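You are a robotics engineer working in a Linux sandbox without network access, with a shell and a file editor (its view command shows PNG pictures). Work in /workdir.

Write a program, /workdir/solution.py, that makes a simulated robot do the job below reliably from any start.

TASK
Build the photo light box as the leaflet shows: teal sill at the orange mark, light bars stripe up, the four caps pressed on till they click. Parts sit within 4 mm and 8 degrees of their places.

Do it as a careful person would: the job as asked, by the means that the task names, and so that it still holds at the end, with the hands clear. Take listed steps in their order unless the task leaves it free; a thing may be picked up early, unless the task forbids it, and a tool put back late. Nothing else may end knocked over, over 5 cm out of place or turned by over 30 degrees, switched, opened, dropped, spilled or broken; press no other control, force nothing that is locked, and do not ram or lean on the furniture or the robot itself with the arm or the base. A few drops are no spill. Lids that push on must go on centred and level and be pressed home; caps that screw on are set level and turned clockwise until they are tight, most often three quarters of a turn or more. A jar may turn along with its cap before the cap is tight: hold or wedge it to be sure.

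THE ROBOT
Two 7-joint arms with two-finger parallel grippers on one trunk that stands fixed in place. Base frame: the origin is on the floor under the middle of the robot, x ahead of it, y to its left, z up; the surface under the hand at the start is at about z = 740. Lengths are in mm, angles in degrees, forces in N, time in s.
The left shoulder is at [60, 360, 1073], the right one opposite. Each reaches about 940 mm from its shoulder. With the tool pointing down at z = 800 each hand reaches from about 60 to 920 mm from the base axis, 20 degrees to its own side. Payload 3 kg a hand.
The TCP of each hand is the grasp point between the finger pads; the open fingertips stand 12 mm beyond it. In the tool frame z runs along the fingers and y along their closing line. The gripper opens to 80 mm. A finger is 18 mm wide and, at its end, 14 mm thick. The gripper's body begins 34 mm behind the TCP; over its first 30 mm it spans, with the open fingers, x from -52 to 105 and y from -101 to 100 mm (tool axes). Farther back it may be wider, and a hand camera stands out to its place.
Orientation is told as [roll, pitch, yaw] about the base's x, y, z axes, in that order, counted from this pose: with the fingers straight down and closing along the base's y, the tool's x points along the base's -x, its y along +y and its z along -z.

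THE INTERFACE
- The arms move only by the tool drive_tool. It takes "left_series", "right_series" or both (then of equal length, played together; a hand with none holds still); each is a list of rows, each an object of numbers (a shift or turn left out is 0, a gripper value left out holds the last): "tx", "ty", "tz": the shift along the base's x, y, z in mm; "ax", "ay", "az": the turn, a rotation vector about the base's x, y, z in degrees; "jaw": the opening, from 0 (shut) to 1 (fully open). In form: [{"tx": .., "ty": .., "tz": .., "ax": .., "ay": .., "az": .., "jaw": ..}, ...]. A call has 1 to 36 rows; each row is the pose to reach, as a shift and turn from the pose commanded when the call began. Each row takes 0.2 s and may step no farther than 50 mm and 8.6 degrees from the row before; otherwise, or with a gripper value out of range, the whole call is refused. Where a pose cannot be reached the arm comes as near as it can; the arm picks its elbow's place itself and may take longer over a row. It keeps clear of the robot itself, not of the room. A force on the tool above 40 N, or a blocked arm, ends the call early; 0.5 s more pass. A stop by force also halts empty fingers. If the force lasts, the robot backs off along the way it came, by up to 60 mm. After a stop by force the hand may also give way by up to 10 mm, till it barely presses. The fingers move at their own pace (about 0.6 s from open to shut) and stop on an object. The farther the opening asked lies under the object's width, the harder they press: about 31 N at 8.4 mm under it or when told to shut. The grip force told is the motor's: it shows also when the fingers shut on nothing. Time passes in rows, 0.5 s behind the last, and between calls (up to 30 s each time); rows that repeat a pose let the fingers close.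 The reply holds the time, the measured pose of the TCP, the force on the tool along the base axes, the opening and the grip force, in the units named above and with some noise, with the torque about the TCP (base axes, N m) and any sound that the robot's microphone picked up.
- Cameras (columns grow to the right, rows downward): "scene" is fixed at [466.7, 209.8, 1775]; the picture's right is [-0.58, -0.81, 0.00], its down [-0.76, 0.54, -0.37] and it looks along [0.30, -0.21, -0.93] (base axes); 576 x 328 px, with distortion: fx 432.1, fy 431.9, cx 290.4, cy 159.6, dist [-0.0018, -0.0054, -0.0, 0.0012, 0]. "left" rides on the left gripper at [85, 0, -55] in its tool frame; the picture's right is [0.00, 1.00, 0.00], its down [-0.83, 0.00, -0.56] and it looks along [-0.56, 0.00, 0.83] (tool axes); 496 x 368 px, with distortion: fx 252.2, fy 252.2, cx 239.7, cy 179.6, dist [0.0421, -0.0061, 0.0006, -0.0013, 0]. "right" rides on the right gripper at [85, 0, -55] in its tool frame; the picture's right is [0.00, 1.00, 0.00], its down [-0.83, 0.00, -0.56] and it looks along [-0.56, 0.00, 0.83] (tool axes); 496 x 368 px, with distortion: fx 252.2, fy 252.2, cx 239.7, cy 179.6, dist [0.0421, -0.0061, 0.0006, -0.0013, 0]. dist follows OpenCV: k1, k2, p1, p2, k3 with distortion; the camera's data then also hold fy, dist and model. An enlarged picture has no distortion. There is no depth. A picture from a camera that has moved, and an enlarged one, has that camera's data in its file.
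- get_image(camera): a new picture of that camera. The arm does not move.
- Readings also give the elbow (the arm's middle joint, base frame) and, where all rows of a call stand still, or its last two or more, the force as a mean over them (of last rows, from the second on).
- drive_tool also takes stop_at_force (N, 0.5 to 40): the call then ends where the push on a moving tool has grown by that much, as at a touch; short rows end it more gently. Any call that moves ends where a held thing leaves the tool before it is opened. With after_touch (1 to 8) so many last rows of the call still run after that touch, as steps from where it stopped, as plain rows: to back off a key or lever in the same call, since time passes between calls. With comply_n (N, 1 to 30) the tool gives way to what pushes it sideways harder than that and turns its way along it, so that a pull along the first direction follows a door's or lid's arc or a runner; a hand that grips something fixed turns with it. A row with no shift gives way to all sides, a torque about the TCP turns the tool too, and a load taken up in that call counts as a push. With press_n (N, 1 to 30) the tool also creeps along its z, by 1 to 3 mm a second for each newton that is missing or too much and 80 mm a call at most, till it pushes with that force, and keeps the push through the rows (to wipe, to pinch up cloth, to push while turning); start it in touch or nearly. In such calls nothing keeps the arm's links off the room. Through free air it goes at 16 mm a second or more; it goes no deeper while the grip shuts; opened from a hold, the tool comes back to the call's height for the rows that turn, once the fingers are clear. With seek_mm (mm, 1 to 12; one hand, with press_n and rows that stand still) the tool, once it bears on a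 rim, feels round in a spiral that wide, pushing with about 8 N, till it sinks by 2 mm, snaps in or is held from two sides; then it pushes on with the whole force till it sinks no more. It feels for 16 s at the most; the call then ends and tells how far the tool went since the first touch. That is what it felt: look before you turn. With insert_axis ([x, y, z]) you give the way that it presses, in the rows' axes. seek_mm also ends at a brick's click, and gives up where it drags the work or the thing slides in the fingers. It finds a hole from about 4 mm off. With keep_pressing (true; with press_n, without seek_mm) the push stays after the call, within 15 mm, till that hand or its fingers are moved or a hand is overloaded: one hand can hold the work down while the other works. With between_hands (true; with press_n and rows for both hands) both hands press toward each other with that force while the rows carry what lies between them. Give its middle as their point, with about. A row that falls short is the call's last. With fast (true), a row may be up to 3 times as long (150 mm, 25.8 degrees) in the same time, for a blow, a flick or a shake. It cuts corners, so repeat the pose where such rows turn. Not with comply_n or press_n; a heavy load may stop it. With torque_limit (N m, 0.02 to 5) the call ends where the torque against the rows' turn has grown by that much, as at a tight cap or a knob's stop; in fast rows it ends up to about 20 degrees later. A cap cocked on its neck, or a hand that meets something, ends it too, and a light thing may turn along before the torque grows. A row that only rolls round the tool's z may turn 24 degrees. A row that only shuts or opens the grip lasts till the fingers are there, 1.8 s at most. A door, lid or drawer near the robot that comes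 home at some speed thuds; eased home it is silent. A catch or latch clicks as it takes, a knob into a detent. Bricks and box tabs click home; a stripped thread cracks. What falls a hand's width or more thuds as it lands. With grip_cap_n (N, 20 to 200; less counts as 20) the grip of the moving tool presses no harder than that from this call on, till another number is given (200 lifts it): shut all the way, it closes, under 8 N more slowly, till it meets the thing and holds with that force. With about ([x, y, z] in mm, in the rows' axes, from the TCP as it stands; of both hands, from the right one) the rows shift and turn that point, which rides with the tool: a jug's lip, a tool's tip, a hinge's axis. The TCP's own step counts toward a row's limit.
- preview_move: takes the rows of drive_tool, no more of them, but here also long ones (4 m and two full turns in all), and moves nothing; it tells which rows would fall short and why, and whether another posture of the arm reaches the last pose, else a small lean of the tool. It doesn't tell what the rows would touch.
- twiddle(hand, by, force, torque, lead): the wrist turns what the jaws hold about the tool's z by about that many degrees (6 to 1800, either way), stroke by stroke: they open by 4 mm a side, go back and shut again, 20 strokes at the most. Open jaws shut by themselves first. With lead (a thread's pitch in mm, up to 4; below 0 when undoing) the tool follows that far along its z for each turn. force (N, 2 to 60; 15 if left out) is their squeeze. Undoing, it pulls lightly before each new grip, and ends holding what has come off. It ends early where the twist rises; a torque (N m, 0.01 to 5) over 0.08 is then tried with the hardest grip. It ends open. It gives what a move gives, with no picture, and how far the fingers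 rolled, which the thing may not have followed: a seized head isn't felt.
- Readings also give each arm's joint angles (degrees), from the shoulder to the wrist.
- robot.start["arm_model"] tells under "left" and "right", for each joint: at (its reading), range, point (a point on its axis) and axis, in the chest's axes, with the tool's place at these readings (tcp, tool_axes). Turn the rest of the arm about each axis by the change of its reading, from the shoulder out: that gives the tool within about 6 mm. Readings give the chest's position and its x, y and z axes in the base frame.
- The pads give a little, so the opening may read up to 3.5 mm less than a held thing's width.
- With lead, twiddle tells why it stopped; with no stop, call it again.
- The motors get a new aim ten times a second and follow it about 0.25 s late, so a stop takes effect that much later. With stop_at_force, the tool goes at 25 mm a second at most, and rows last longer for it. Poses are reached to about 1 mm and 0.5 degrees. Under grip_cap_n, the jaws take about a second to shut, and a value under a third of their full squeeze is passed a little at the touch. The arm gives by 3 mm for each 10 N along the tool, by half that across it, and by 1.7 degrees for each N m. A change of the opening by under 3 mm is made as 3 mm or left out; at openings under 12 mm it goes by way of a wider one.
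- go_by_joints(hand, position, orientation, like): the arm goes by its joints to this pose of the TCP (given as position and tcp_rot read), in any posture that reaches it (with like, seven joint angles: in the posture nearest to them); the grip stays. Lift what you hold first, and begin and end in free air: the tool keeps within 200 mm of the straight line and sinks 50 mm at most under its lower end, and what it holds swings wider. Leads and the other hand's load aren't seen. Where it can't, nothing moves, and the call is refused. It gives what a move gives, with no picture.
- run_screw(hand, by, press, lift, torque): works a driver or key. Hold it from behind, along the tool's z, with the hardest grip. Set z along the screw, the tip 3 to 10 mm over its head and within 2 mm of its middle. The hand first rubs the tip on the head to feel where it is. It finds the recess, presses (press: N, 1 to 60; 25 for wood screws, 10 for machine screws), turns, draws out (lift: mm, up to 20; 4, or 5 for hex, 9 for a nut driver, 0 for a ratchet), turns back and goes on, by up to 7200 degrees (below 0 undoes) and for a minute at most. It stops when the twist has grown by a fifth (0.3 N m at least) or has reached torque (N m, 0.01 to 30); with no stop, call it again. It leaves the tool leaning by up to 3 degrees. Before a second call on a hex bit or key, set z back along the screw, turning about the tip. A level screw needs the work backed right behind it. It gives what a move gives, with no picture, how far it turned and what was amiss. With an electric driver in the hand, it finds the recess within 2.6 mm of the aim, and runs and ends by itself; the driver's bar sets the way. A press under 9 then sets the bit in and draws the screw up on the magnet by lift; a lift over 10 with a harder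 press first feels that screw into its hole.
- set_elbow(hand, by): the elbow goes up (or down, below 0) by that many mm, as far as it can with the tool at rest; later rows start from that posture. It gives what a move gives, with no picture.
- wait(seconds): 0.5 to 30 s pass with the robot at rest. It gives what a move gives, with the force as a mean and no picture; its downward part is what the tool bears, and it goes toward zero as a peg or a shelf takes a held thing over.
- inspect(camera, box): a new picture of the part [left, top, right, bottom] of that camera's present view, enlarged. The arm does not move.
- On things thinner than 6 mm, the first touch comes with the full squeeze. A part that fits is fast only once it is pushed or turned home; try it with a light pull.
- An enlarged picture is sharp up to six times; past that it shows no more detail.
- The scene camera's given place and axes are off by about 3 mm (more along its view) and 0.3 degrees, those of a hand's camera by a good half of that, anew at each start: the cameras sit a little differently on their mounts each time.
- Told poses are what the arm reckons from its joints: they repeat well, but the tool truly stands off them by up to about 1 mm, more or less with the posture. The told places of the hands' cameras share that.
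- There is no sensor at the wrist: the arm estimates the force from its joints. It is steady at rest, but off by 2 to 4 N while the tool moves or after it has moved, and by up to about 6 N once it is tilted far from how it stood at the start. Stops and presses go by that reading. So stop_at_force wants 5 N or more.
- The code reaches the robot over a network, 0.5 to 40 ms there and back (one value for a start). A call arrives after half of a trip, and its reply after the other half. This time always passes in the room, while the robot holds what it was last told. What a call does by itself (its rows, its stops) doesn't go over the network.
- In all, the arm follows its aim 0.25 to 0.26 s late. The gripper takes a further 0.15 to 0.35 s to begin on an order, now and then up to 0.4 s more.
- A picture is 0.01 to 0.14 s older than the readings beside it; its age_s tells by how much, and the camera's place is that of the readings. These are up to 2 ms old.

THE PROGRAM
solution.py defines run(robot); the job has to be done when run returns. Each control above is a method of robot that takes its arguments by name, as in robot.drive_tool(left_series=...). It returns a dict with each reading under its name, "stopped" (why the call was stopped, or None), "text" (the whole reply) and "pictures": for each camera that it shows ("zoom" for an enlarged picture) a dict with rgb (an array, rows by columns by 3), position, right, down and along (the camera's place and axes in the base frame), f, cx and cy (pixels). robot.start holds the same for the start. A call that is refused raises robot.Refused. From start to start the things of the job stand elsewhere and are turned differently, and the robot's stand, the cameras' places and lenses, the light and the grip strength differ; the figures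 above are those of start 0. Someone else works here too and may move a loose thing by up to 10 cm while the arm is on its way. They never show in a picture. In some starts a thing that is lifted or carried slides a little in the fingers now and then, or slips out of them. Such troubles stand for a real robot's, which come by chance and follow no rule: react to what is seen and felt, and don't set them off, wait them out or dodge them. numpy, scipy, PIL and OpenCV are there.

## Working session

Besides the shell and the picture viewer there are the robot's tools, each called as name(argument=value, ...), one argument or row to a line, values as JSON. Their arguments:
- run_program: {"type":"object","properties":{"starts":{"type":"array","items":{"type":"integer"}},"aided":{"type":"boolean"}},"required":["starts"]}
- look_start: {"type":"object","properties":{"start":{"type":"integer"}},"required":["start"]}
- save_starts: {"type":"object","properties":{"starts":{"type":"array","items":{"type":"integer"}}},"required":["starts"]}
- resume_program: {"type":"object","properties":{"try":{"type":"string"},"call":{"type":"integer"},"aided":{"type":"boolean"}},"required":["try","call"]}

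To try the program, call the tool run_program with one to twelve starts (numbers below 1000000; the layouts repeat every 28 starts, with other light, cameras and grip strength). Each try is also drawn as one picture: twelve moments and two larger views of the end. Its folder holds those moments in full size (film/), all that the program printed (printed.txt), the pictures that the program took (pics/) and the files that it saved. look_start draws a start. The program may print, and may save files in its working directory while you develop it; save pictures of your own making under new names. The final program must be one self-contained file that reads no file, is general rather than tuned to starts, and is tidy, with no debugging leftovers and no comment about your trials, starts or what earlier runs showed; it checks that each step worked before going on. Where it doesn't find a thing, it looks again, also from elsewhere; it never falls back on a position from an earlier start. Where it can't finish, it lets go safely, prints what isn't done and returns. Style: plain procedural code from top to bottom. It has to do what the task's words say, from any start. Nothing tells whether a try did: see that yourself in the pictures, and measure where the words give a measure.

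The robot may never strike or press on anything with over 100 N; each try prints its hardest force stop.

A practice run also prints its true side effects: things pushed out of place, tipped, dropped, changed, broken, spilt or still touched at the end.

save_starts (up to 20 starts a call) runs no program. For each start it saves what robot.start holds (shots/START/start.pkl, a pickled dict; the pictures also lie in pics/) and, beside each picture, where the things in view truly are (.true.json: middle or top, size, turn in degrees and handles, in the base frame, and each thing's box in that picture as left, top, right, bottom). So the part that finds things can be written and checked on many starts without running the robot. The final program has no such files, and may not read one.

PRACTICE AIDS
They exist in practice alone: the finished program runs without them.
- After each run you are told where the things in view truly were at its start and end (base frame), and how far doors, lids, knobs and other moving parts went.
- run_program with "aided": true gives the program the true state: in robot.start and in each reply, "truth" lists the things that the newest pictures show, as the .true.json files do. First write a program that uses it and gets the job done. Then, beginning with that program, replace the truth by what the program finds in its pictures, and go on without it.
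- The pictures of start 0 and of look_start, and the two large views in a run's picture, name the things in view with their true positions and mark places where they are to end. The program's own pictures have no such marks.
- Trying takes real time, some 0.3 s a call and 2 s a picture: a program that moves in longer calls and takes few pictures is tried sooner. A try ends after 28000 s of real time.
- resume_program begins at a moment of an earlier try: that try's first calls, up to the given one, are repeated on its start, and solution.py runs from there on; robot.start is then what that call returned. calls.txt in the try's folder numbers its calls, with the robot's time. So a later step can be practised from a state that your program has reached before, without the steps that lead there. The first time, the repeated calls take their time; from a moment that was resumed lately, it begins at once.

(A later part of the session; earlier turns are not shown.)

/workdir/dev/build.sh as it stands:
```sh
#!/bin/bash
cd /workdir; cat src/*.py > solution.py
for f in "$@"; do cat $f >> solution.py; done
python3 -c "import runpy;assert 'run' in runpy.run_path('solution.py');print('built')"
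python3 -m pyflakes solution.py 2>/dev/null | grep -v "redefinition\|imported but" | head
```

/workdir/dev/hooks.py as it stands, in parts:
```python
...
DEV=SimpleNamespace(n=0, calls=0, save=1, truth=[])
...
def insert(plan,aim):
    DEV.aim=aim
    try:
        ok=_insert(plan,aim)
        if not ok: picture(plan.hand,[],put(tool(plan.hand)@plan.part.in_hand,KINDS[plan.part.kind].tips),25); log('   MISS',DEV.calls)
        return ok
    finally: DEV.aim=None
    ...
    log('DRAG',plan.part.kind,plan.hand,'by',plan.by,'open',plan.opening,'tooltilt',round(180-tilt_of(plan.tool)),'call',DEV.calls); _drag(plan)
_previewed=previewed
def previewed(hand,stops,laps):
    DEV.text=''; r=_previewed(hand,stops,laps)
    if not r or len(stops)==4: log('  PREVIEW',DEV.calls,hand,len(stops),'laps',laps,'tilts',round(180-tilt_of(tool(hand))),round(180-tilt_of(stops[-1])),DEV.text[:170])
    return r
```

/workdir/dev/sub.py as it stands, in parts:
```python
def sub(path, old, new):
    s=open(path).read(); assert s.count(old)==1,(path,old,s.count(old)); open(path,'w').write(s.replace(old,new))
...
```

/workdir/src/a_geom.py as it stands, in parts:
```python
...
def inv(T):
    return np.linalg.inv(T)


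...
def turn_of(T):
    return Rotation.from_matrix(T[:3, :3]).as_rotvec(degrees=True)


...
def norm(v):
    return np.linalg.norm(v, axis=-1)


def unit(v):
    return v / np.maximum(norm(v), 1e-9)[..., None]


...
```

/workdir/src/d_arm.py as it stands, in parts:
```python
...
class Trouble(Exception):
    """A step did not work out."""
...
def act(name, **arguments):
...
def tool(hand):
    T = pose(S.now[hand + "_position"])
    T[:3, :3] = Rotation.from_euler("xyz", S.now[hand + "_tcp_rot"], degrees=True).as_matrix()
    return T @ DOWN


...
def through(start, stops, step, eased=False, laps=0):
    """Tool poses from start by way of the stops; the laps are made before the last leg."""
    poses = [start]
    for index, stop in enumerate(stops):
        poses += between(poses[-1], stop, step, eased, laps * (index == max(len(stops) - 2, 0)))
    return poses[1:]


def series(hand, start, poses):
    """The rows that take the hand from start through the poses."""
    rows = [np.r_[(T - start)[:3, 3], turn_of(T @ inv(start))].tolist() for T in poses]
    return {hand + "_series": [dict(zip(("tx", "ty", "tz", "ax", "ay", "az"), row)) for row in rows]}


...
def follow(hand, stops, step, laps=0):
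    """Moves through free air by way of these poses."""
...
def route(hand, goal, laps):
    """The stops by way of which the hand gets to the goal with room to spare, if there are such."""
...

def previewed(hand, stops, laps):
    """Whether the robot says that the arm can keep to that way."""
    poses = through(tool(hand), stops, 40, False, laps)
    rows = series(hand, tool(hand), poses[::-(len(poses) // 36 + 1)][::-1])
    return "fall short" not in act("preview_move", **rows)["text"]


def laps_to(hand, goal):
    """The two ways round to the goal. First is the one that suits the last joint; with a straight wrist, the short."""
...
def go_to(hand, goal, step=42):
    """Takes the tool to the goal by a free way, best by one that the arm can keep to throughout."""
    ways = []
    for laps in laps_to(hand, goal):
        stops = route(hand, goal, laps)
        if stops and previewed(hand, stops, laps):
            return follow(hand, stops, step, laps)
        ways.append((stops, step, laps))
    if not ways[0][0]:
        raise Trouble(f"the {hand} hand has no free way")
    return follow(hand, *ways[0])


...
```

```bash
cd /workdir && cat dev/sub.py && python3 - <<'E'
import sys; sys.path.insert(0,'dev')
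from sub import *
sub('src/d_arm.py','''    """The rows that take the hand from start through the poses."""
    rows = [np.r_[(T - start)[:3, 3], turn_of(T @ inv(start))].tolist() for T in poses]
    return {hand + "_series": [dict(zip(("tx", "ty", "tz", "ax", "ay", "az"), row)) for row in rows]}
''','''    """The rows that take the hand from start through the poses; their turns run on past a half turn."""
    rows, last = [], np.zeros(3)
    for T in poses:
        turn = turn_of(T @ inv(start))
        last = turn - 360 * unit(turn) * (norm(turn - last) > 180)
        rows.append(dict(zip(("tx", "ty", "tz", "ax", "ay", "az"), np.r_[(T - start)[:3, 3], last].tolist())))
    return {hand + "_series": rows}
''')
sub('src/d_arm.py','''def previewed(hand, stops, laps):
    """Whether the robot says that the arm can keep to that way."""
    poses = through(tool(hand), stops, 40, False, laps)
    rows = series(hand, tool(hand), poses[::-(len(poses) // 36 + 1)][::-1])
    return "fall short" not in act("preview_move", **rows)["text"]
''','''def shortfall(hand, stops, laps):
    """In how many rows the arm would fall short on that way, as the robot tells."""
    poses = through(tool(hand), stops, 40, False, laps)
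    rows = series(hand, tool(hand), poses[::-(len(poses) // 36 + 1)][::-1])
    return len(act("preview_move", **rows)["text"].partition("fall short: row")[2].partition("(")[0].split())
''')
sub('src/d_arm.py','''    ways = []
    for laps in laps_to(hand, goal):
        stops = route(hand, goal, laps)
        if stops and previewed(hand, stops, laps):
            return follow(hand, stops, step, laps)
        ways.append((stops, step, laps))
    if not ways[0][0]:
        raise Trouble(f"the {hand} hand has no free way")
    return follow(hand, *ways[0])
''','''    best, least = None, np.inf
    for laps in laps_to(hand, goal):
        stops = least and route(hand, goal, laps)
        short = shortfall(hand, stops, laps) if stops else np.inf
        if short < least:
            best, least = (stops, step, laps), short
    if not best:
        raise Trouble(f"the {hand} hand has no free way")
    follow(hand, *best)
''')
sub('dev/hooks.py','''_previewed=previewed
def previewed(hand,stops,laps):
    DEV.text=''; r=_previewed(hand,stops,laps)
    if not r or len(stops)==4:''','''_shortfall=shortfall
def shortfall(hand,stops,laps):
    DEV.text=''; r=_shortfall(hand,stops,laps)
    if r or len(stops)==4:''')
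E
grep -n "def unit" -A4 src/a_geom.py; cat dev/x8.py; echo "039_start173/state_678.pkl 17" > dev/resume.txt; cat dev/resume.txt; sed -n '676,682p' runs/039_start173/calls.txt | cut -c1-100
```

```text
def sub(path, old, new):
    s=open(path).read(); assert s.count(old)==1,(path,old,s.count(old)); open(path,'w').write(s.replace(old,new))
def cut(path, start, end, new):
    s=open(path).read(); a=s.index(start); b=s.index(end,a) if end else len(s); open(path,'w').write(s[:a]+new+s[b:])
60:def unit(v):
61-    return v / np.maximum(norm(v), 1e-9)[..., None]
62-
63-
64-def dot(a, b):
DEV.save=1
def remaining():
    for name,places in STEPS:
        for place in sorted(places,key=lambda place:-norm((S.base.at@place)[:2,3])):
            if not any(norm((p.place-place)[:3,3])<1 for p in placed(name)): yield name,place
def job(robot):
    t=robot.wait(seconds=0.5)['time']; best=None
    for l in open('/workdir/dev/resume.txt').read().strip().split('\n'):
        path,n=l.split(); path='/workdir/runs/'+path
        d=os.path.dirname(path); c=int(path.split('_')[-1][:-4])
        tc=float([x for x in open(d+'/calls.txt') if x.split()[0]==str(c)][0].split()[1])
        if best is None or abs(tc+1-t)<best[0]: best=(abs(tc+1-t),path,int(n),c)
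    log('RESUME',best); restore(robot,best[1]); DEV.calls+=1; rest()
    todo=list(remaining())[:best[2]]
    STEPS[:]=[(n,[p for m,p in todo if m==n]) for n,_ in STEPS]
    try: build()
    except Trouble as t: print('GAVE UP',t); log('== gave up',DEV.calls); return
    park_both(); print('END')
039_start173/state_678.pkl 17
676 825.8 s drive_tool
677 826.8 s wait
678 826.9 s inspect
679 827.1 s preview_move
680 829.0 s drive_tool
681 830.6 s drive_tool
682 830.8 s preview_move
```

```bash
cd /workdir && dev/build.sh dev/hooks.py dev/x8.py
```

```text
built
```

resume_program(
  try="039_start173",
  call=678,
  aided=true,
)

```text
start 173: the program ran to its end; ended at 1148 s after 437 calls; force stops 0; side effects: none; picture: runs/040_start173/film.png
truly, at the start (base frame, mm): light box base middle [649.0, 391.0, 762.0], turned -40.0 degrees; show plinth middle [500.0, 494.0, 759.0], turned -50.0 degrees; grooved post middle [623.0, 580.0, 827.0], turned -50.0 degrees; grooved post middle [863.0, 352.0, 827.0], turned -50.0 degrees; grooved post middle [569.0, 536.0, 827.0], turned -50.0 degrees; grooved post middle [810.0, 307.0, 827.0], turned -50.0 degrees; backdrop panel middle [518.0, 710.0, 800.0], turned -50.0 degrees; diffuser panel middle [476.0, 675.0, 800.0], turned -50.0 degrees; diffuser panel middle [433.0, 640.0, 800.0], turned -50.0 degrees; front sill middle [393.0, 607.0, 762.0], turned -50.0 degrees; side rail middle [370.0, 560.0, 760.0], turned -50.0 degrees; light bar middle [777.0, 133.0, 761.0], turned -50.0 degrees; side rail middle [329.0, 527.0, 760.0], turned -50.0 degrees; light bar middle [737.0, 99.0, 761.0], turned -50.0 degrees; diffuser roof middle [932.0, 205.0, 761.0], turned -50.0 degrees; corner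 cap middle [798.0, 246.0, 755.0], turned -46.0 degrees
truly, at the end (base frame, mm): light box base middle [690.0, 443.0, 762.0], turned -38.0 degrees; show plinth middle [690.0, 443.0, 783.0], turned -88.0 degrees; grooved post middle [795.0, 457.0, 826.0], turned -38.0 degrees; grooved post middle [585.0, 429.0, 826.0], turned -128.0 degrees; grooved post middle [677.0, 548.0, 826.0], turned -38.0 degrees; grooved post middle [704.0, 338.0, 826.0], turned -128.0 degrees; backdrop panel middle [736.0, 502.0, 824.0], turned -37.0 degrees; diffuser panel middle [631.0, 488.0, 824.0], turned 52.0 degrees; diffuser panel middle [750.0, 397.0, 824.0], turned 52.0 degrees; front sill middle [645.0, 384.0, 786.0], turned -38.0 degrees; side rail middle [631.0, 489.0, 882.0], turned 53.0 degrees; light bar middle [644.0, 382.0, 891.0], turned -37.0 degrees; side rail middle [750.0, 397.0, 882.0], turned 52.0 degrees; light bar middle [736.0, 502.0, 891.0], turned -37.0 degrees; diffuser roof middle [875.0, 177.0, 761.0], turned -50.0 degrees; corner cap middle [796.0, 456.0, 903.0], turned -29.0 degrees
722 Trying again: the roof did not go in.
741 Trying again: the roof did not go in.
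758 Trying again: the roof did not go in.
770 Trying again: the roof did not go in.
829 Trying again: the base is not where it was.
876 Trying again: the base was not found.
916 Trying again: the base was not found.
953 Trying again: the base was not found.
997 Trying again: the base was not found.
1036 Trying again: the base was not found.
1072 Trying again: the base was not found.
1115 Trying again: the base was not found.
1115 GAVE UP the base was not found
```

```bash
cd /workdir && cut -c1-200 runs/040_start173/log.txt | head -90; awk '$1>=700 && $1<=745' runs/040_start173/joints.txt | cut -c1-150
```

```text
RESUME (0.0, '/workdir/runs/039_start173/state_678.pkl', 17, 678)
  fit1 measure sup 0.98 at [757.49 392.82 877.91] d [ 0.26 -0.9   0.07] [-0.3   0.04 -0.27]
  fit2 measure sup 0.83 at [634.91 479.73 877.2 ] d [ 0.   -0.13 -1.  ] [ 0.13 -0.12 -0.18]
  fit3 measure sup 0.88 at [739.54 497.78 886.37] d [0.18 0.06 0.03] [ 0.08 -0.    0.03]
  fit4 measure sup 0.89 at [652.83 374.98 886.36] d [-0.02  0.3  -0.05] [-0.13  0.22 -0.08]
PLAN roof left 26.9 50 [ 0.    0.   24.13] 0 0
  PREVIEW 699 left 3 laps 0 tilts 0 50 left hand would fall short: row 25, 26, 27, 28, 29, 30, 31, 32, 33, 34 (row 25: joint 7 at its end (1 is at the shoulder); short by 8.0 mm and 4.0 degrees; anoth
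  fit5 measure sup 0.99 at [931.75 204.5  748.26] d [0.35 1.09 0.81] [-0.02  0.09 -0.05]
  TEXT 704 heard: pop
  TEXT 705 heard: snap
  fit6 measure sup 0.88 at [931.49 204.62 748.25] d [ 0.25  0.12 -0.01] [ 0.01 -0.07 -0.01]
  fit7 measure sup 0.91 at [931.64 204.54 748.28] d [0.08 0.03 0.02] [ 0.06 -0.09 -0.  ]
  fit8 measure_in_hand sup 0.79 at [930.   209.23 772.61] d [-0.73  0.06  0.15] [ 0.05 -0.61  0.17]
  fit9 measure_in_hand sup 0.97 at [930.03 209.23 772.47] d [-0.84  0.05  2.  ] [ 0.06 -0.45  0.05]
  fit10 measure_in_hand sup 0.97 at [930.03 209.23 772.45] d [-0.9   0.04  7.99] [ 0.05 -0.45  0.05]
  fit11 measure_in_hand sup 0.96 at [696.94 437.49 922.32] d [0.04 0.02 0.06] [ 0.03 -0.01 -0.  ]
  fit12 measure_in_hand sup 0.96 at [696.93 437.49 922.36] d [0.04 0.02 2.08] [ 0.07  0.44 -0.05]
  fit13 measure_in_hand sup 0.96 at [696.93 437.49 922.35] d [0.06 0.02 8.07] [ 0.06  0.44 -0.06]
  STOP 719 stopped in row 12 (left hand): the force on the tool changed by as much as was asked
   lowered [-84.43  -0.55   8.39  83.57  -0.83   7.45] [-1.9, 1.1, 1.6]
  STOP 720 stopped in row 9 (left hand): the force on the tool changed by as much as was asked
   lowered [-83.84  -0.58   8.43  84.15  -0.34   7.22] [-1.4, 1.7, 1.1]
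   MISS 721
PRINT Trying again: the roof did not go in.
  fit14 measure_in_hand sup 0.53 at [695.76 435.73 920.6 ] d [ 0.13 -0.1   0.06] [-0.5   0.69 -0.8 ]
  fit15 measure_in_hand sup 0.82 at [695.23 435.46 920.91] d [ 0.19 -0.02  2.3 ] [-1.03  2.63  0.02]
  fit16 measure_in_hand sup 0.82 at [695.22 435.46 920.93] d [-0.13 -0.02  2.32] [-1.04 -5.35 -0.04]
  fit17 measure_in_hand sup 0.82 at [695.23 435.45 920.89] d [ 0.5  -0.02  2.23] [-1.03 10.61  0.07]
  fit18 measure_in_hand sup 0.82 at [695.23 435.45 920.9 ] d [0.16 0.01 8.29] [-1.04  2.62  0.01]
  fit19 measure_in_hand sup 0.81 at [695.21 435.46 920.98] d [-0.99  0.    8.31] [-1.01 -5.29  0.01]
  fit20 measure_in_hand sup 0.58 at [695.7  436.09 920.71] d [1.27 0.09 8.06] [0.18 9.27 1.15]
  STOP 738 stopped in row 11 (left hand): the force on the tool changed by as much as was asked
   lowered [-84.28  -0.75  10.37  83.72  -0.71   9.66] [-0.5, 0.6, -0.2]
  STOP 739 stopped in row 11 (left hand): the force on the tool changed by as much as was asked
   lowered [-85.62  -1.23   8.62  82.38  -1.25   7.62] [-1.6, 0.6, 2.9]
   MISS 740
PRINT Trying again: the roof did not go in.
  fit21 measure_in_hand sup 0.84 at [694.83 436.56 919.87] d [ 0.14  0.05 -0.29] [-0.24  1.37 -0.11]
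  fit22 measure_in_hand sup 0.91 at [694.69 436.58 920.12] d [0.23 0.08 1.93] [-0.24  2.27 -0.04]
  fit23 measure_in_hand sup 0.91 at [694.68 436.58 920.12] d [-0.03  0.09  1.94] [-0.08 -5.71 -0.19]
  fit24 measure_in_hand sup 0.91 at [694.69 436.58 920.13] d [0.5  0.07 1.88] [-0.39 10.26  0.11]
  fit25 measure_in_hand sup 0.91 at [694.69 436.58 920.11] d [0.26 0.07 7.92] [-0.24  2.26 -0.04]
  fit26 measure_in_hand sup 0.91 at [694.69 436.58 920.11] d [-0.83  0.06  7.88] [-0.09 -5.72 -0.19]
  fit27 measure_in_hand sup 0.91 at [694.69 436.58 920.11] d [1.35 0.08 7.81] [-0.39 10.24  0.1 ]
  TEXT 749 left hand out of reach, approached as far as the arm can: row 1 (row 1: joint 6 at its end (1 is at the shoulder); short by 3.0 mm and 0.0 degrees)
  TEXT 755 left hand out of reach, approached as far as the arm can: row 9 (row 9: joint 6 at its end (1 is at the shoulder); short by 5.0 mm and 1.0 degrees)
   lowered [-84.72  -0.17  10.34  83.26  -0.54  12.78] [-1.7, 1.4, 0.8]
  TEXT 756 left hand out of reach, approached as far as the arm can: row 14 (row 14: joint 6 at its end (1 is at the shoulder); short by 3.0 mm and 1.0 degrees)
   lowered [-86.12  -0.66   2.48  81.87   0.09   4.43] [-3.7, 2.3, 5.9]
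   MISS 757
PRINT Trying again: the roof did not go in.
  fit28 measure_in_hand sup 0.44 at [697.57 436.96 920.29] d [-0.17  0.11  0.21] [ 0.3  -0.19 -0.13]
  fit29 measure_in_hand sup 0.78 at [698.69 436.69 920.57] d [-0.3   0.06  2.49] [-0.57 -2.52 -0.64]
  fit30 measure_in_hand sup 0.78 at [698.65 436.69 920.67] d [-0.65  0.05  2.53] [ -0.3  -10.43  -0.81]
  fit31 measure_in_hand sup 0.77 at [698.68 436.69 920.59] d [0.05 0.05 2.53] [-0.79  5.47 -0.43]
  fit32 measure_in_hand sup 0.78 at [698.7  436.69 920.5 ] d [-0.33  0.06  8.43] [-0.6  -2.57 -0.66]
  fit33 measure_in_hand sup 0.54 at [694.04 436.23 921.03] d [-1.    0.06  8.39] [0.07 1.36 0.87]
  fit34 measure_in_hand sup 0.77 at [698.66 436.69 920.68] d [0.87 0.04 8.57] [-0.72  5.52 -0.38]
  STOP 767 stopped in row 11 (left hand): the force on the tool changed by as much as was asked
   lowered [-83.78  -1.12   8.32  84.21  -0.5    7.47] [-1.3, 1.2, 1.0]
   lowered [-84.95  -0.68   5.18  83.03   0.02   2.42] [-0.9, 2.0, 11.6]
   MISS 769
PRINT Trying again: the roof did not go in.
  STOP 775 stopped in row 16 (left hand): the force on the tool changed by as much as was asked
== checkpoint lost roof call 777 t 953.2
FOUND roof [875.77 176.77 761.24] tilt 0 16s ('err', array([ 0.77, -0.23,  0.24]), 0)
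== checkpoint found roof call 812 t 986.4
  fit35 measure sup 0.83 at [751.09 397.29 877.79] d [-0.14  7.78 -0.09] [ 0.3  -0.32 -1.23]
  fit36 measure sup 0.21 at [630.14 484.65 876.93] d [ 1.24  6.74 -0.29] [ 0.   -0.04 -0.04]
PRINT Trying again: the base is not where it was.
  fit37 sightings sup 0.42 at [689.68 442.97 740.16] d [2.11 0.58 0.16] [-0.    0.    0.22]
  fit38 sightings sup 0.33 at [579.77 297.97 739.59] d [-2.08  1.11 -0.41] [-0.    0.    0.35]
  fit39 sightings sup 0.31 at [579.77 297.92 739.7 ] d [-9.73  3.55 -0.3 ] [-0.    0.    1.42]
  fit40 sightings sup 0.28 at [674.01 214.99 740.11] d [7.3  1.18 0.11] [-0.   -0.    0.44]
  fit41 sightings sup 0.14 at [598.35  32.59 739.59] d [-7.24 -5.48 -0.41] [ 0.  -0.   0.3]
  fit42 sightings sup 0.26 at [1070.73  111.45  738.11] d [-7.68  6.64 -1.89] [-0.    0.   -0.08]
  fit43 sightings sup 0.35 at [944.12 -10.77 739.78] d [ 0.12 -7.33 -0.22] [ 0.   -0.    0.61]
  fit44 sightings sup 0.29 at [698.25 665.26 740.56] d [-8.02 -6.81  0.56] [-0.   -0.    3.72]
  fit45 sightings sup 0.40 at [579.79 528.19 740.23] d [0.06 9.13 0.23] [-0.   -0.    4.07]
  fit46 sightings sup 0.22 at [ 704.56 -189.4   740.34] d [-6.63  4.15  0.34] [-0.   -0.    2.07]
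  fit47 sightings sup 0.25 at [572.   -44.56 740.39] d [ 4.4  -8.44  0.39] [0.   0.   1.22]
  fit48 sightings sup 0.30 at [798.69 -60.36 740.51] d [ 8.62 10.6   0.51] [-0.   -0.   -3.25]
  fit49 sightings sup 0.35 at [620.95  83.54 740.38] d [6.1  6.82 0.38] [ 0.    0.   -1.65]
  fit50 sightings sup 0.35 at [450.43 227.54 739.11] d [-2.14  4.34 -0.89] [-0.   -0.   -1.87]
  fit51 sightings sup 0.34 at [316.7  350.11 739.48] d [-2.9  -6.06 -0.52] [ 0.   -0.   -2.97]
  fit52 sightings sup 0.36 at [ 534.72 -387.75  740.67] d [-0.58 -3.29  0.67] [ 0.   -0.   -2.36]
  fit53 sightings sup 0.30 at [ 391.24 -252.41  740.65] d [-6.1   1.12  0.65] [-0.    0.   -2.23]
  fit54 sightings sup 0.18 at [ 822.5  -152.34  740.81] d [2.22 6.89 0.81] [ 0.   -0.   -0.78]
  fit55 sightings sup 0.21 at [665.7  -36.51 741.36] d [-6.24  3.92  1.36] [ 0.    0.   -4.06]
  fit56 sightings sup 0.15 at [415.87 246.28 739.93] d [ 4.69 -2.89 -0.07] [ 0.    0.   -1.59]
701 drive_tool [897.5, 224.0, 1030.4] [19.7, 40.6, -155.2] [1.9, 42.5, 8.3, 79.1, -26.2, 15.6, -134.2] [-1.9, 1.2, 1.5] 36.0
702 drive_tool [931.1, 205.0, 833.4] [0.0, 50.1, 175.7] [8.6, 72.8, -2.7, 55.7, -34.5, 1.8, -141.3] [-0.7, 0.4, 1.9] 36.0
704 drive_tool [929.5, 199.7, 798.2] [0.1, 50.4, 175.0] [8.6, 79.0, -2.5, 49.6, -34.4, 1.3, -141.8] [0.1, 1.6, 1.6] 36.0
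705 drive_tool [929.3, 204.0, 794.5] [0.1, 49.9, 175.1] [8.0, 79.4, -1.8, 49.4, -34.3, 1.7, -142.5] [-0.9, 1.4, 1.8] 36.0
706 drive_tool [928.8, 204.6, 793.7] [0.1, 49.9, 175.1] [8.0, 79.2, -1.9, 49.7, -34.4, 1.4, -142.3] [-1.1, 1.3, 1.8] 36.0
707 drive_tool [929.5, 205.7, 775.9] [0.0, 49.9, 175.1] [7.6, 83.5, -1.0, 44.7, -33.9, 2.4, -143.6] [-2.0, 1.2, 1.4] 36.0
709 drive_tool [929.7, 205.8, 775.5] [0.2, 50.2, 175.5] [7.9, 83.7, -1.7, 44.4, -33.7, 2.1, -143.0] [-1.1, -3.8, 7.7] 21.0
710 drive_tool [928.9, 209.3, 799.7] [0.2, 49.6, 175.6] [7.6, 77.6, -1.7, 51.6, -35.1, 1.5, -141.8] [-2.2, 1.0, 0.3] 21.0
714 drive_tool [695.8, 437.2, 949.5] [0.1, 49.6, -170.4] [29.6, 29.4, -45.4, 131.2, -32.4, -28.5, -136.4] [-0.8, 0.6, 0.5] 21.0
717 drive_tool [694.5, 436.3, 927.2] [0.0, 49.6, -170.5] [29.7, 33.3, -45.2, 131.0, -30.2, -31.6, -136.2] [-1.0, 0.6, 1.1] 21.0
718 drive_tool [695.0, 436.0, 927.1] [0.1, 49.6, -170.5] [29.7, 33.4, -45.1, 130.9, -30.2, -31.5, -136.2] [-1.3, 0.9, 1.2] 21.0
719 drive_tool [695.6, 436.4, 915.9] [0.3, 49.7, -170.3] [27.6, 34.6, -42.3, 130.8, -27.0, -32.7, -139.0] [-1.9, 1.1, 1.6] 21.1
720 drive_tool [694.9, 436.5, 915.8] [0.2, 49.9, -170.2] [26.9, 34.1, -41.0, 131.2, -25.1, -32.6, -141.1] [-1.4, 1.7, 1.1] 21.1
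722 drive_tool [695.5, 436.1, 946.6] [0.1, 49.8, -170.3] [27.6, 28.6, -42.1, 132.1, -27.7, -28.5, -141.3] [-0.5, 1.2, -0.4] 21.1
723 wait [695.5, 436.1, 946.6] [0.1, 49.8, -170.3] [27.6, 28.7, -42.1, 132.0, -27.7, -28.5, -141.4] [-0.4, 1.2, -0.3] 21.1
724 drive_tool [694.9, 436.4, 987.5] [0.1, 49.8, -170.3] [28.3, 21.5, -42.9, 132.7, -30.9, -22.8, -141.7] [-1.0, 0.6, -0.2] 21.1
726 drive_tool [695.0, 435.7, 947.7] [-0.3, 49.1, -170.6] [27.6, 28.0, -42.1, 131.9, -29.0, -27.2, -140.6] [-0.5, 0.9, 0.4] 21.1
729 drive_tool [695.5, 435.9, 926.7] [-1.2, 51.4, -171.4] [25.2, 31.7, -37.6, 132.6, -18.7, -32.5, -149.0] [-0.7, 0.5, 0.7] 21.1
730 drive_tool [694.0, 436.2, 926.7] [-1.2, 51.4, -171.4] [25.3, 31.6, -37.7, 132.8, -18.7, -32.7, -149.0] [-0.3, 0.7, 0.3] 21.1
731 drive_tool [695.3, 435.9, 926.4] [-1.2, 51.4, -171.4] [25.3, 31.7, -37.7, 132.6, -18.7, -32.5, -148.9] [-0.8, 0.6, -0.2] 21.1
732 drive_tool [695.3, 436.0, 926.5] [-1.2, 51.4, -171.4] [25.3, 31.7, -37.7, 132.6, -18.7, -32.5, -148.9] [-0.8, 0.5, -0.2] 21.1
733 drive_tool [693.7, 436.5, 926.9] [-1.2, 51.4, -171.4] [25.3, 31.5, -37.8, 132.8, -18.8, -32.6, -149.0] [-0.6, 0.8, -0.5] 21.1
734 drive_tool [695.3, 436.1, 926.7] [-1.2, 51.4, -171.4] [25.3, 31.7, -37.7, 132.6, -18.7, -32.5, -148.9] [-1.1, 0.6, -0.6] 21.1
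735 drive_tool [694.7, 435.5, 926.5] [-1.2, 51.4, -171.4] [25.4, 31.7, -37.8, 132.7, -18.6, -32.6, -149.0] [-1.1, 1.0, -0.5] 21.1
736 drive_tool [694.7, 436.3, 926.4] [-1.2, 51.4, -171.9] [24.7, 31.7, -37.4, 132.5, -19.6, -32.8, -148.8] [-0.7, 0.2, -0.2] 21.1
737 drive_tool [694.8, 436.2, 927.1] [-1.6, 51.9, -171.7] [25.9, 32.0, -38.1, 132.7, -18.1, -33.1, -149.3] [-0.9, 0.0, 0.1] 21.1
738 drive_tool [695.3, 436.5, 917.6] [-1.3, 51.7, -171.5] [8.3, 28.8, -15.9, 133.2, -2.3, -32.6, -170.4] [-0.5, 0.6, -0.2] 21.1
739 drive_tool [696.6, 436.1, 915.7] [-1.4, 51.9, -171.6] [8.7, 29.4, -16.2, 132.9, -2.2, -33.0, -170.1] [-1.6, 0.6, 2.9] 21.1
741 drive_tool [696.1, 436.2, 947.2] [-1.8, 51.2, -171.9] [10.2, 24.2, -17.8, 134.2, -2.3, -28.3, -171.1] [-1.8, 0.3, 0.3] 21.1
742 wait [696.2, 436.2, 947.3] [-1.8, 51.2, -171.9] [10.2, 24.2, -17.7, 134.1, -2.3, -28.4, -171.1] [-1.9, 0.4, 0.4] 21.1
743 drive_tool [696.1, 435.8, 987.3] [-1.8, 51.2, -171.9] [12.4, 18.3, -19.8, 135.0, -1.9, -23.4, -172.5] [0.2, 0.9, -0.3] 21.1
745 drive_tool [693.8, 436.4, 946.9] [-1.4, 51.8, -171.5] [10.8, 24.3, -18.6, 134.7, -3.2, -29.6, -169.9] [-0.6, 1.3, -0.5] 21.1
```

```bash
cd /workdir && cat > solution.py <<'E'
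import pickle
def run(robot):
    r=robot.get_image(camera="scene")
    pickle.dump(dict(r=r,start=robot.start),open('shot.pkl','wb'))
    w=robot.wait(seconds=0.5)
    pickle.dump(w,open('w.pkl','wb'))
    robot.inspect(camera="scene",box=[150,20,430,200])
E
sed -n '702,708p' runs/040_start173/calls.txt; sed -n 175,330p src/e_look.py
```

```text
702 851.7 s drive_tool
703 851.7 s inspect
704 853.3 s drive_tool
705 854.3 s drive_tool
706 855.2 s drive_tool
707 856.7 s drive_tool
708 856.8 s get_image
            other, better = fit([close], KINDS[name].outline, tilted, search, search, top)
            if better > support:
                at, support = other, better
        if support > 0.5 and (name != "base" or marked(close, at)):
            found.append((support, at))
    found = [at for _, at in sorted(found, key=lambda f: -f[0])]
    return [at for k, at in enumerate(found) if all(norm((at - other)[:2, 3]) > 12 for other in found[:k])]


def tray_outline(name):
    (x0, x1), (y0, y1) = TRAYS[name]["x"], TRAYS[name]["y"]
    return fixed([rectangle((x1 - x0) / 2 - 6, (y1 - y0) / 2 - 6, 0, (40, 40), 6, ((x0 + x1) / 2, (y0 + y1) / 2))])


def find_tray(hand, view, name):
    """A tray's pose, from the two parts in its first rests and from its rim."""
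    beams = sorted(sightings(hand, view, name)[:2], key=lambda at: norm(at[:2, 3]))
    guesses = []
    for at in beams:
        at = flat((*at[:2, 3], FELT), yaw_of(at) + 90)
        at = at if at[:2, 0] @ at[:2, 3] > 0 else at @ spun(180)
        guesses += [at @ pose((-x, -y, 0)) for _, x, y in TRAYS[name]["holds"][:2]]
    agreed = [a for a in guesses[:2] for b in guesses[2:] if norm(a[:3, 3] - b[:3, 3]) < 12]
    fits = [fit([view], tray_outline(name), guess, 2 * ON_TABLE, 3 * ON_TABLE) for guess in agreed or guesses]
    tray, support = max(fits, key=lambda f: f[1], default=(None, 0))
    return tray if agreed or support > 0.55 else None


def add_part(name, at, lost=False):
    """Enters a part; its spread tells how far it may lie from where it is thought to be."""
    tilt, height = dict(plinth=(6, 3), roof=(3, 3)).get(name, (0.2, 0.4))
    spread = (6, 4, 0.4, 4.5, 0.2, 1.5) if name in SLABS else (6, 6, height, tilt, tilt, 1.5 * (KINDS[name].turns < 24))
    part = SimpleNamespace(kind=name, at=at, origin=at, spread=np.array(spread), lost=lost, in_hand=None, place=None)
    S.parts.append(part)
    return part


def add_tray(name, tray):
    """Enters a tray, its holders and the parts to be expected in them."""
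    S.trays[name] = tray
    S.furniture += moved(tray, [block(TRAYS[name]["x"], TRAYS[name]["y"], (-8, 0.5))])
    for held, x, y in TRAYS[name]["holds"]:
        at = tray @ flat((x, y, 0), 90)
        S.holders += moved(at, holder_solids(held))
        S.furniture += moved(at, holder_solids(held))
        add_part(held, raised(at, KINDS[held].rest - FELT + S.base.at[2, 3] - TABLE))


def missing(part):
    part.lost = True
    return Trouble(f"the {part.kind} is not where it was")


def placed(*names):
    return [part for part in S.parts if part.kind in names and part.place is not None]


def loose(name):
    return [part for part in S.parts if part.kind == name and part.place is None]


def tray_middle(name):
    return put(S.trays[name], (np.mean(TRAYS[name]["x"]), np.mean(TRAYS[name]["y"]), 0))


def survey():
    """Finds the base and the two trays, and from them where the leaflet stands."""
    for bearing in (20, -20, 50, -50, 0, 35, -35, 70, -70):
        hand = overlook(put(flat((0, 0, TABLE), bearing), (760, 0, 0)), 25 * S.attempt)
        view = picture(hand, S.parts)
        for name in TRAYS:
            tray = None if name in S.trays else find_tray(hand, view, name)
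            if tray is not None:
                S.trays[name] = tray
        for at in sightings(hand, view, "base")[:1] if S.base is None else ():
            S.base = add_part("base", at)
        if S.base and len(S.trays) == 2:
            break
    else:
        raise Trouble("the base and the two trays were not all found")
    forward = unit(sum(tray[:3, 0] for tray in S.trays.values()))
    S.bench = flat((0, 0, TABLE), np.degrees(np.arctan2(forward[1], forward[0])))
    rims = put(inv(S.bench), corners([solid for name, tray in S.trays.items() for solid in moved(
        tray, [block(TRAYS[name]["x"], TRAYS[name]["y"], 0)])]))
    S.front, S.back = rims[:, 0].min(), rims[:, 0].max()
    leaflet = S.bench @ pose((S.back + 10, 0, 0), (0, 28, 0))
    S.furniture += moved(leaflet, [block((0, 100), 900, (0, 340))])
    S.leaflet = moved(leaflet, [block((50, 100), 900, (0, 340))])
    S.hands = [hand for hand in HANDS if norm((S.base.at[:3, 3] - S.shoulder[hand])[:2]) < 900
               or any(hand == nearest_hand(tray_middle(name)) for name in TRAYS)]


def take_stock(name):
    """Looks at a tray once more, for its exact place and for the parts that lie loose on it."""
    wanted = TRAYS[name]["loose"]
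    for turn in (0, 90, 45):
        hand = overlook(tray_middle(name), turn)
        view = picture(hand, S.parts)
        if not loose(name):
            tray = find_tray(hand, view, name)
            add_tray(name, S.trays[name] if tray is None else tray)
        for lying, count in wanted.items():
            for at in sightings(hand, view, lying) if len(loose(lying)) < count else ():
                if len(loose(lying)) < count and all(norm(part.at[:2, 3] - at[:2, 3]) > 14 for part in loose(lying)):
                    add_part(lying, at if lying in TILTS else flat((*at[:2, 3], S.base.at[2, 3] + 8), yaw_of(at)))
        if all(len(loose(lying)) == count for lying, count in wanted.items()):
            return
    for lying, count in wanted.items():
        while len(loose(lying)) < count:
            add_part(lying, pose(tray_middle(name)), lost=True)


def calibrate(hand):
    """Finds how the hand's camera sits, from its own fingers and from the base seen from three sides."""
    looks = []
    for turn in (160, 80, 0):
        facing = flat(S.base.at[:3, 3], heading(hand, S.base.at[:3, 3]) - turn * SIDE[hand])
        travel(hand, drawn_in(hand, facing @ pose((-35, 0, 255)) @ DOWN))
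        set_opening(hand, 80)
        view = picture(hand, [S.base], corners(moved(S.base.at, [block(95, 95, (DECK, DECK))])), 6)
        at, support = fit([view], KINDS["base"].outline, S.base.at, (8, 8, 6, 0.5, 0.5, 3), (10, 10, 5, 0, 0, 2))
        if support < 0.5 or any(norm(at[:2, 3] - T[:2, 3]) > 16 for _, _, T in looks):
            raise missing(S.base)
        looks.append((view, KINDS["base"].outline, at))
    rows = FINGER_EDGES + np.sign(FINGER_EDGES) * (0, opening(hand) / 2, 0, 0, 0, 0)
    views = [dict(picture(hand, [], put(tool(hand), rows[s * rows[:, 1] > 0, :3]), 8), cover=[]) for s in SIGNS]
    at, support = fit(views, fixed([rows]), views[0]["tool"], (4, 4, 4, 0.4, 0.4, 0.4), (5, 5, 5, 0, 0, 0))
    looks += [(view, fixed([rows]), at) for view in views if support > 0.4]
    matches = []
    for index, (view, outline, at) in enumerate(looks):
        points = edge_points(view, outline, at)
        offset, clear = nearest_edges(points, 0.4)
        matches.append((view, points["rows"], points["pixels"] + offset[:, None] * points["across"], points["across"],
                        np.sqrt(clear) / max(points["scale"] / 4, 1), index < 3))

    def misfit(x):
        base = flat((*looks[2][2][:2, 3], TABLE), yaw_of(looks[2][2])) @ pose(x[6:9], x[9:12])
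        errors = [x / np.r_[3, 3, 3, 0.3, 0.3, 0.3, 9, 9, 1.5, 0.2, 0.2, 3, np.full(9, 0.2)]]
        for index, (view, rows, pixels, across, weight, on_base) in enumerate(matches):
            at = pose(x[12 + 3 * index:15 + 3 * index]) @ base if on_base else view["tool"]
            seen = project(dict(view, eye=view["tool"] @ MOUNT @ pose(x[:3], x[3:6])), put(at, rows[:, :3]))
            error = dot(seen - pixels, across)[:, 0] * weight
            errors.append(error / np.sqrt(1 + np.abs(error)))
        return np.concatenate(errors), base

    x = least_squares(lambda x: misfit(x)[0], np.zeros(21)).x
    S.mount[hand] = MOUNT @ pose(x[:3], x[3:6])
    base = misfit(x)[1]
    S.base.at = flat(base[:3, 3], yaw_of(base))
```

resume_program(
  try="040_start173",
  call=702,
  aided=true,
)

```text
start 173: the program ran to its end; ended at 853 s after 3 calls; force stops 0; side effects: lightbox cap2 is still touched; picture: runs/041_start173/film.png
truly, at the start (base frame, mm): light box base middle [649.0, 391.0, 762.0], turned -40.0 degrees; show plinth middle [500.0, 494.0, 759.0], turned -50.0 degrees; grooved post middle [623.0, 580.0, 827.0], turned -50.0 degrees; grooved post middle [863.0, 352.0, 827.0], turned -50.0 degrees; grooved post middle [569.0, 536.0, 827.0], turned -50.0 degrees; grooved post middle [810.0, 307.0, 827.0], turned -50.0 degrees; backdrop panel middle [518.0, 710.0, 800.0], turned -50.0 degrees; diffuser panel middle [476.0, 675.0, 800.0], turned -50.0 degrees; diffuser panel middle [433.0, 640.0, 800.0], turned -50.0 degrees; front sill middle [393.0, 607.0, 762.0], turned -50.0 degrees; side rail middle [370.0, 560.0, 760.0], turned -50.0 degrees; light bar middle [777.0, 133.0, 761.0], turned -50.0 degrees; side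 rail middle [329.0, 527.0, 760.0], turned -50.0 degrees; light bar middle [737.0, 99.0, 761.0], turned -50.0 degrees; diffuser roof middle [932.0, 205.0, 761.0], turned -50.0 degrees; corner cap middle [798.0, 246.0, 755.0], turned -46.0 degrees
truly, at the end (base frame, mm): light box base middle [696.0, 436.0, 762.0], turned -35.0 degrees; grooved post middle [801.0, 454.0, 826.0], turned -35.0 degrees; grooved post middle [591.0, 419.0, 826.0], turned -125.0 degrees; grooved post middle [678.0, 541.0, 826.0], turned -35.0 degrees; grooved post middle [713.0, 333.0, 826.0], turned -125.0 degrees; backdrop panel middle [740.0, 498.0, 824.0], turned -35.0 degrees; diffuser panel middle [635.0, 480.0, 824.0], turned 55.0 degrees; diffuser panel middle [757.0, 394.0, 824.0], turned 54.0 degrees; front sill middle [653.0, 376.0, 786.0], turned -35.0 degrees; side rail middle [634.0, 480.0, 882.0], turned 54.0 degrees; light bar middle [651.0, 377.0, 891.0], turned -35.0 degrees; side rail middle [757.0, 394.0, 882.0], turned 54.0 degrees; light bar middle [739.0, 498.0, 891.0], turned -35.0 degrees; diffuser roof middle [932.0, 205.0, 761.0], turned -50.0 degrees; corner cap middle [801.0, 455.0, 903.0], turned -27.0 degrees; corner cap middle [678.0, 541.0, 903.0], turned -66.0 degrees
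```

```bash
cd /workdir && ls runs/041_start173 runs/041_start173/pics; cat src/a_geom.py src/c_fit.py
```

```text
runs/041_start173:
calls.txt
film
film.png
pics
printed.txt
shot.pkl
solution.py
w.pkl

runs/041_start173/pics:
759_scene.json
759_scene.png
761_zoom.json
761_zoom.png
from itertools import product
from types import SimpleNamespace

import cv2
import numpy as np
from scipy.optimize import least_squares
from scipy.spatial.transform import Rotation

# ---------------------------------------------------------------- poses and solids
# A pose is a 4 x 4 matrix. A solid is (pose of its middle, half sizes, whether it is round).

UP = np.array([0.0, 0.0, 1.0])


def pose(place=(0, 0, 0), turn=(0, 0, 0)):
    T = np.eye(4)
    T[:3, :3] = cv2.Rodrigues(np.radians(np.array(turn, float)))[0]
    T[:3, 3] = place
    return T


def flat(place, yaw=0.0):
    return pose(place, (0, 0, yaw))


def spun(yaw):
    return flat((0, 0, 0), yaw)


def raised(T, height, way=UP):
    T = np.array(T)
    T[..., :3, 3] += height * way
    return T


def inv(T):
    return np.linalg.inv(T)


def put(T, points):
    return np.asarray(points, float) @ T[:3, :3].T + T[:3, 3]


def turn_of(T):
    return Rotation.from_matrix(T[:3, :3]).as_rotvec(degrees=True)


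def yaw_of(T):
    return np.degrees(np.arctan2(T[1, 0], T[0, 0]))


def tilt_of(T):
    return np.degrees(np.arccos(np.clip(T[2, 2], -1, 1)))


def norm(v):
    return np.linalg.norm(v, axis=-1)


def unit(v):
    return v / np.maximum(norm(v), 1e-9)[..., None]


def dot(a, b):
    return (a * b).sum(-1, keepdims=True)


def wrap(angle):
    return (angle + 180) % 360 - 180


def block(x, y, z):
    """A box from its three ranges; a single number stands for a range about zero."""
    ends = np.array([(-r, r) if np.isscalar(r) else sorted(r) for r in (x, y, z)], float)
    return pose(ends.mean(1)), (ends[:, 1] - ends[:, 0]) / 2, False


def drum(radius, z):
    return block(radius, radius, z)[:2] + (True,)


def moved(T, solids):
    return [(T @ at, half, is_round) for at, half, is_round in solids]


def gaps(poses, halves, solids):
    """For each set of boxes (poses: sets x boxes x 4 x 4), its least gap to the solids, up to 30 mm."""
    least = np.full(len(poses), 30.0)
    if not solids:
        return least
    others, sizes = np.array([s[0] for s in solids]), np.array([s[1] for s in solids])
    extent = np.einsum("pbij,bj->pbi", np.abs(poses[..., :3, :3]), halves)[:, :, None]
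    extent = extent + np.einsum("sij,sj->si", np.abs(others[:, :3, :3]), sizes)
    apart = poses[:, :, None, :3, 3] - others[:, :3, 3]
    p, b, s = np.nonzero((np.abs(apart) - extent).max(-1) < 30)
    mine, theirs = poses[p, b, :3, :3].transpose(0, 2, 1), others[s, :3, :3].transpose(0, 2, 1)
    axes = np.concatenate([mine, theirs, np.cross(mine[:, :, None], theirs[:, None]).reshape(-1, 9, 3)], 1)
    axes = axes / np.maximum(norm(axes), 1e-3)[..., None]
    gap = np.abs(axes @ apart[p, b, s][..., None]) - np.abs(axes @ mine.transpose(0, 2, 1)) @ halves[b][..., None]
    gap -= np.abs(axes @ theirs.transpose(0, 2, 1)) @ sizes[s][..., None]
    np.minimum.at(least, p, gap[..., 0].max(1, initial=-99))
    return least


def hidden(eye, points, solids, grow):
    """Which of the points lie behind one of the solids, grown by that much."""
    out = np.zeros(len(points), bool)
    for at, half, is_round in solids:
        start = (eye - at[:3, 3]) @ at[:3, :3]
        way = (points - eye) @ at[:3, :3] + 1e-9
        ends = np.stack([(-half - grow - start) / way, (half + grow - start) / way])
        enter, leave = ends.min(0).max(1), ends.max(0).min(1)
        if is_round:
            a, b = (way[:, :2] ** 2).sum(1), way[:, :2] @ start[:2]
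            root = np.sqrt(np.maximum(b * b - a * (start[:2] @ start[:2] - (half[0] + grow) ** 2), 0))
            enter, leave = np.maximum(enter, (-b - root) / a), np.minimum(leave, (-b + root) / a)
        out |= np.maximum(enter, 0) < np.minimum(leave, 1)
    return out


# ---------------------------------------------------------------- fitting edges to pictures

def project(view, points):
    q = (np.asarray(points, float) - view["eye"][:3, 3]) @ view["eye"][:3, :3]
    depth = np.maximum(q[..., 2], 1e-3)
    x, y = np.clip(q[..., 0] / depth, -3, 3), np.clip(q[..., 1] / depth, -3, 3)
    if view["dist"] is not None:
        k1, k2, p1, p2, k3 = view["dist"]
        r = np.minimum(x * x + y * y, 2)
        s = 1 + r * (k1 + r * (k2 + r * k3))
        x, y = x * s + 2 * p1 * x * y + p2 * (r + 2 * x * x), y * s + p1 * (r + 2 * y * y) + 2 * p2 * x * y
    return np.stack([x * view["f"] + view["cx"], y * view["f"] + view["cy"]], -1)


def inside(view, pixels, border):
    size = np.array(view["image"].shape[1::-1])
    return ((pixels > border) & (pixels < size - 1 - border)).all(-1)


def sample(image, pixels):
    pixels = pixels.astype(np.float32)
    return cv2.remap(image, pixels[..., 0], pixels[..., 1], cv2.INTER_LINEAR, borderMode=cv2.BORDER_REPLICATE)


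def slopes(view, blur):
    """The picture's colour gradients along its rows and columns at that scale; if faint, against those about them."""
    blur = round(float(np.clip(blur, 0.7, 5)) * 2 + 0.01) / 2
    if blur not in view:
        image = cv2.GaussianBlur(view["image"], (0, 0), blur)
        view[blur] = [cv2.Sobel(image, cv2.CV_32F, a, 1 - a, ksize=1) * (blur + 0.5) for a in (1, 0)]
        if view.get("faint"):
            around = cv2.GaussianBlur(np.hypot(*norm(view[blur])), (0, 0), 12)
            view[blur] = np.array(view[blur]) * 14 / (3 + around[..., None])
    return view[blur]


def edge_strength(view, blur, pixels, across):
    """The step in colour at these pixels, taken across each point's edge."""
    gx, gy = slopes(view, blur)
    return norm(sample(gx, pixels) * across[:, None, None, 0] + sample(gy, pixels) * across[:, None, None, 1])


def edge_points(view, outline, T):
    """The visible points of an outline: their pixels, normals and motion with the pose."""
    eye = view["eye"][:3, 3]
    rows, own = outline(put(inv(T), eye))
    world = put(T, rows[:, :3])
    pixels = project(view, world)
    keep = inside(view, pixels, 4)
    keep[keep] = ~(hidden(eye, world[keep], moved(T, own), -0.2) | hidden(eye, world[keep], view["cover"], 0.8))
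    rows, pixels = rows[keep], pixels[keep]
    along = project(view, put(T, rows[:, :3] + 0.01 * rows[:, 3:])) - pixels
    along /= np.maximum(norm(along), 1e-9)[:, None]
    motion = np.stack([project(view, put(T @ pose(d[:3], d[3:]), rows[:, :3])) - pixels
                       for d in 0.01 * np.eye(6)], -1) * 100
    scale = view["f"] / np.median(norm(world[keep] - eye)) if keep.any() else 1.0
    return dict(view=view, rows=rows, pixels=pixels, along=along, across=along[:, ::-1] * (-1, 1), motion=motion,
                scale=scale)


def nearest_edges(points, reach):
    """For each point, how far across its edge the picture's edge lies, and how clear that is."""
    reach = max(reach * points["scale"], 2.0)
    steps = np.arange(-np.ceil(reach) - 1, np.ceil(reach) + 1.1, 0.5)
    line = points["pixels"][:, None] + steps[None, :, None] * points["across"][:, None]
    stride = max(0.4 * points["scale"], 1.0) * points["along"][:, None]
    strength = sum(edge_strength(points["view"], 0.12 * points["scale"], line + k * stride, points["across"])
                   for k in (-1, 0, 1)) / 3
    before, middle, after = strength[:, :-2], strength[:, 1:-1], strength[:, 2:]
    merit = np.sqrt(middle) * ((middle >= before) & (middle > after)) / (1 + (steps[1:-1] / reach) ** 2)
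    pick = np.arange(len(merit)), merit.argmax(1)
    bend = np.minimum(before[pick] - 2 * middle[pick] + after[pick], -1e-6)
    offset = steps[1:-1][pick[1]] + 0.25 * np.clip((before[pick] - after[pick]) / bend, -1, 1)
    return offset, np.clip((middle[pick] - 6) / 24, 0, 1) * (merit[pick] > 0)


def refine(views, outline, guess, spread, change, reaches):
    """Improves a change of pose by robust least squares; also gives the share of edges that agree."""
    for reach in reaches:
        normal = np.diag(1 / np.maximum(spread, 1e-4) ** 2)
        pull = -normal @ change
        weight = count = 0.0
        for view in views:
            points = edge_points(view, outline, guess @ pose(change[:3], change[3:]))
            if not len(points["pixels"]):
                continue
            offset, clear = nearest_edges(points, reach)
            slope = np.einsum("ni,nij->nj", points["across"], points["motion"])
            noise = max(0.5, 0.12 * points["scale"])
            w = clear / (1 + (offset / max(noise, 0.35 * reach * points["scale"])) ** 2) / (2.5 * noise) ** 2
            normal += slope.T @ (slope * w[:, None])
            pull += slope.T @ (offset * w)
            weight += (clear * np.exp(-0.5 * (offset / (1.8 * noise)) ** 2)).sum()
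            count += len(offset)
        change = change + np.linalg.solve(normal, pull)
    return change, weight / max(count, 12, 25 * len(views) - 25)


def about(outline, pivot):
    """The same outline, told in a frame that stands at the pivot."""
    back = inv(pivot)

    def turned(eye):
        rows, solids = outline(put(pivot, eye))
        return np.c_[put(back, rows[:, :3]), rows[:, 3:] @ back[:3, :3].T], moved(back, solids)
    return turned


def fit(views, outline, guess, spread, search=None, pivot=np.eye(4)):
    """The pose near a guess at which an outline matches the pictures best.

    spread: how far the guess may be off (mm and degrees, in the pivot's axes); search: the same for a wider,
    coarse search that comes first. Gives the pose and the share of edges that agree.
    """
    spread, outline, guess = np.array(spread, float), about(outline, pivot), guess @ pivot
    starts = [np.zeros(6)]
    if search is not None:
        search = np.array(search, float)
        sets = [p for p in (edge_points(v, outline, guess) for v in views) if len(p["pixels"])]
        random = np.random.default_rng(0)
        tries, size = random.uniform(-1, 1, (3000, 6)) * search, search / 8
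        for blur in (0.7, 0.4, 0.25):
            score = np.zeros(len(tries))
            for p in sets:
                some = slice(None, None, len(p["pixels"]) // 120 + 1)
                pixels = p["pixels"][some, None] + np.einsum("nij,kj->nki", p["motion"][some], tries)
                strength = edge_strength(p["view"], blur * p["scale"], pixels, p["across"][some])
                score += (strength / (strength + 40)).sum(0) * some.step
            starts = []
            for candidate in tries[np.argsort(-score)[:400]]:
                if len(starts) < 5 and all((np.abs(candidate - s) > search / 6).any() for s in starts):
                    starts.append(candidate)
            tries = np.repeat(starts, 200, 0) + random.normal(size=(200 * len(starts), 6)) * size
            size = size / 2.5
        spread = np.maximum(spread, search)
    results = [refine(views, outline, guess, spread, s, (1.2, 0.8, 0.6)) for s in starts]
    change = max(results, key=lambda r: r[1])[0]
    change, support = refine(views, outline, guess, spread, change, (0.5, 0.4, 0.4))
    return guess @ pose(change[:3], change[3:]) @ inv(pivot), support
```

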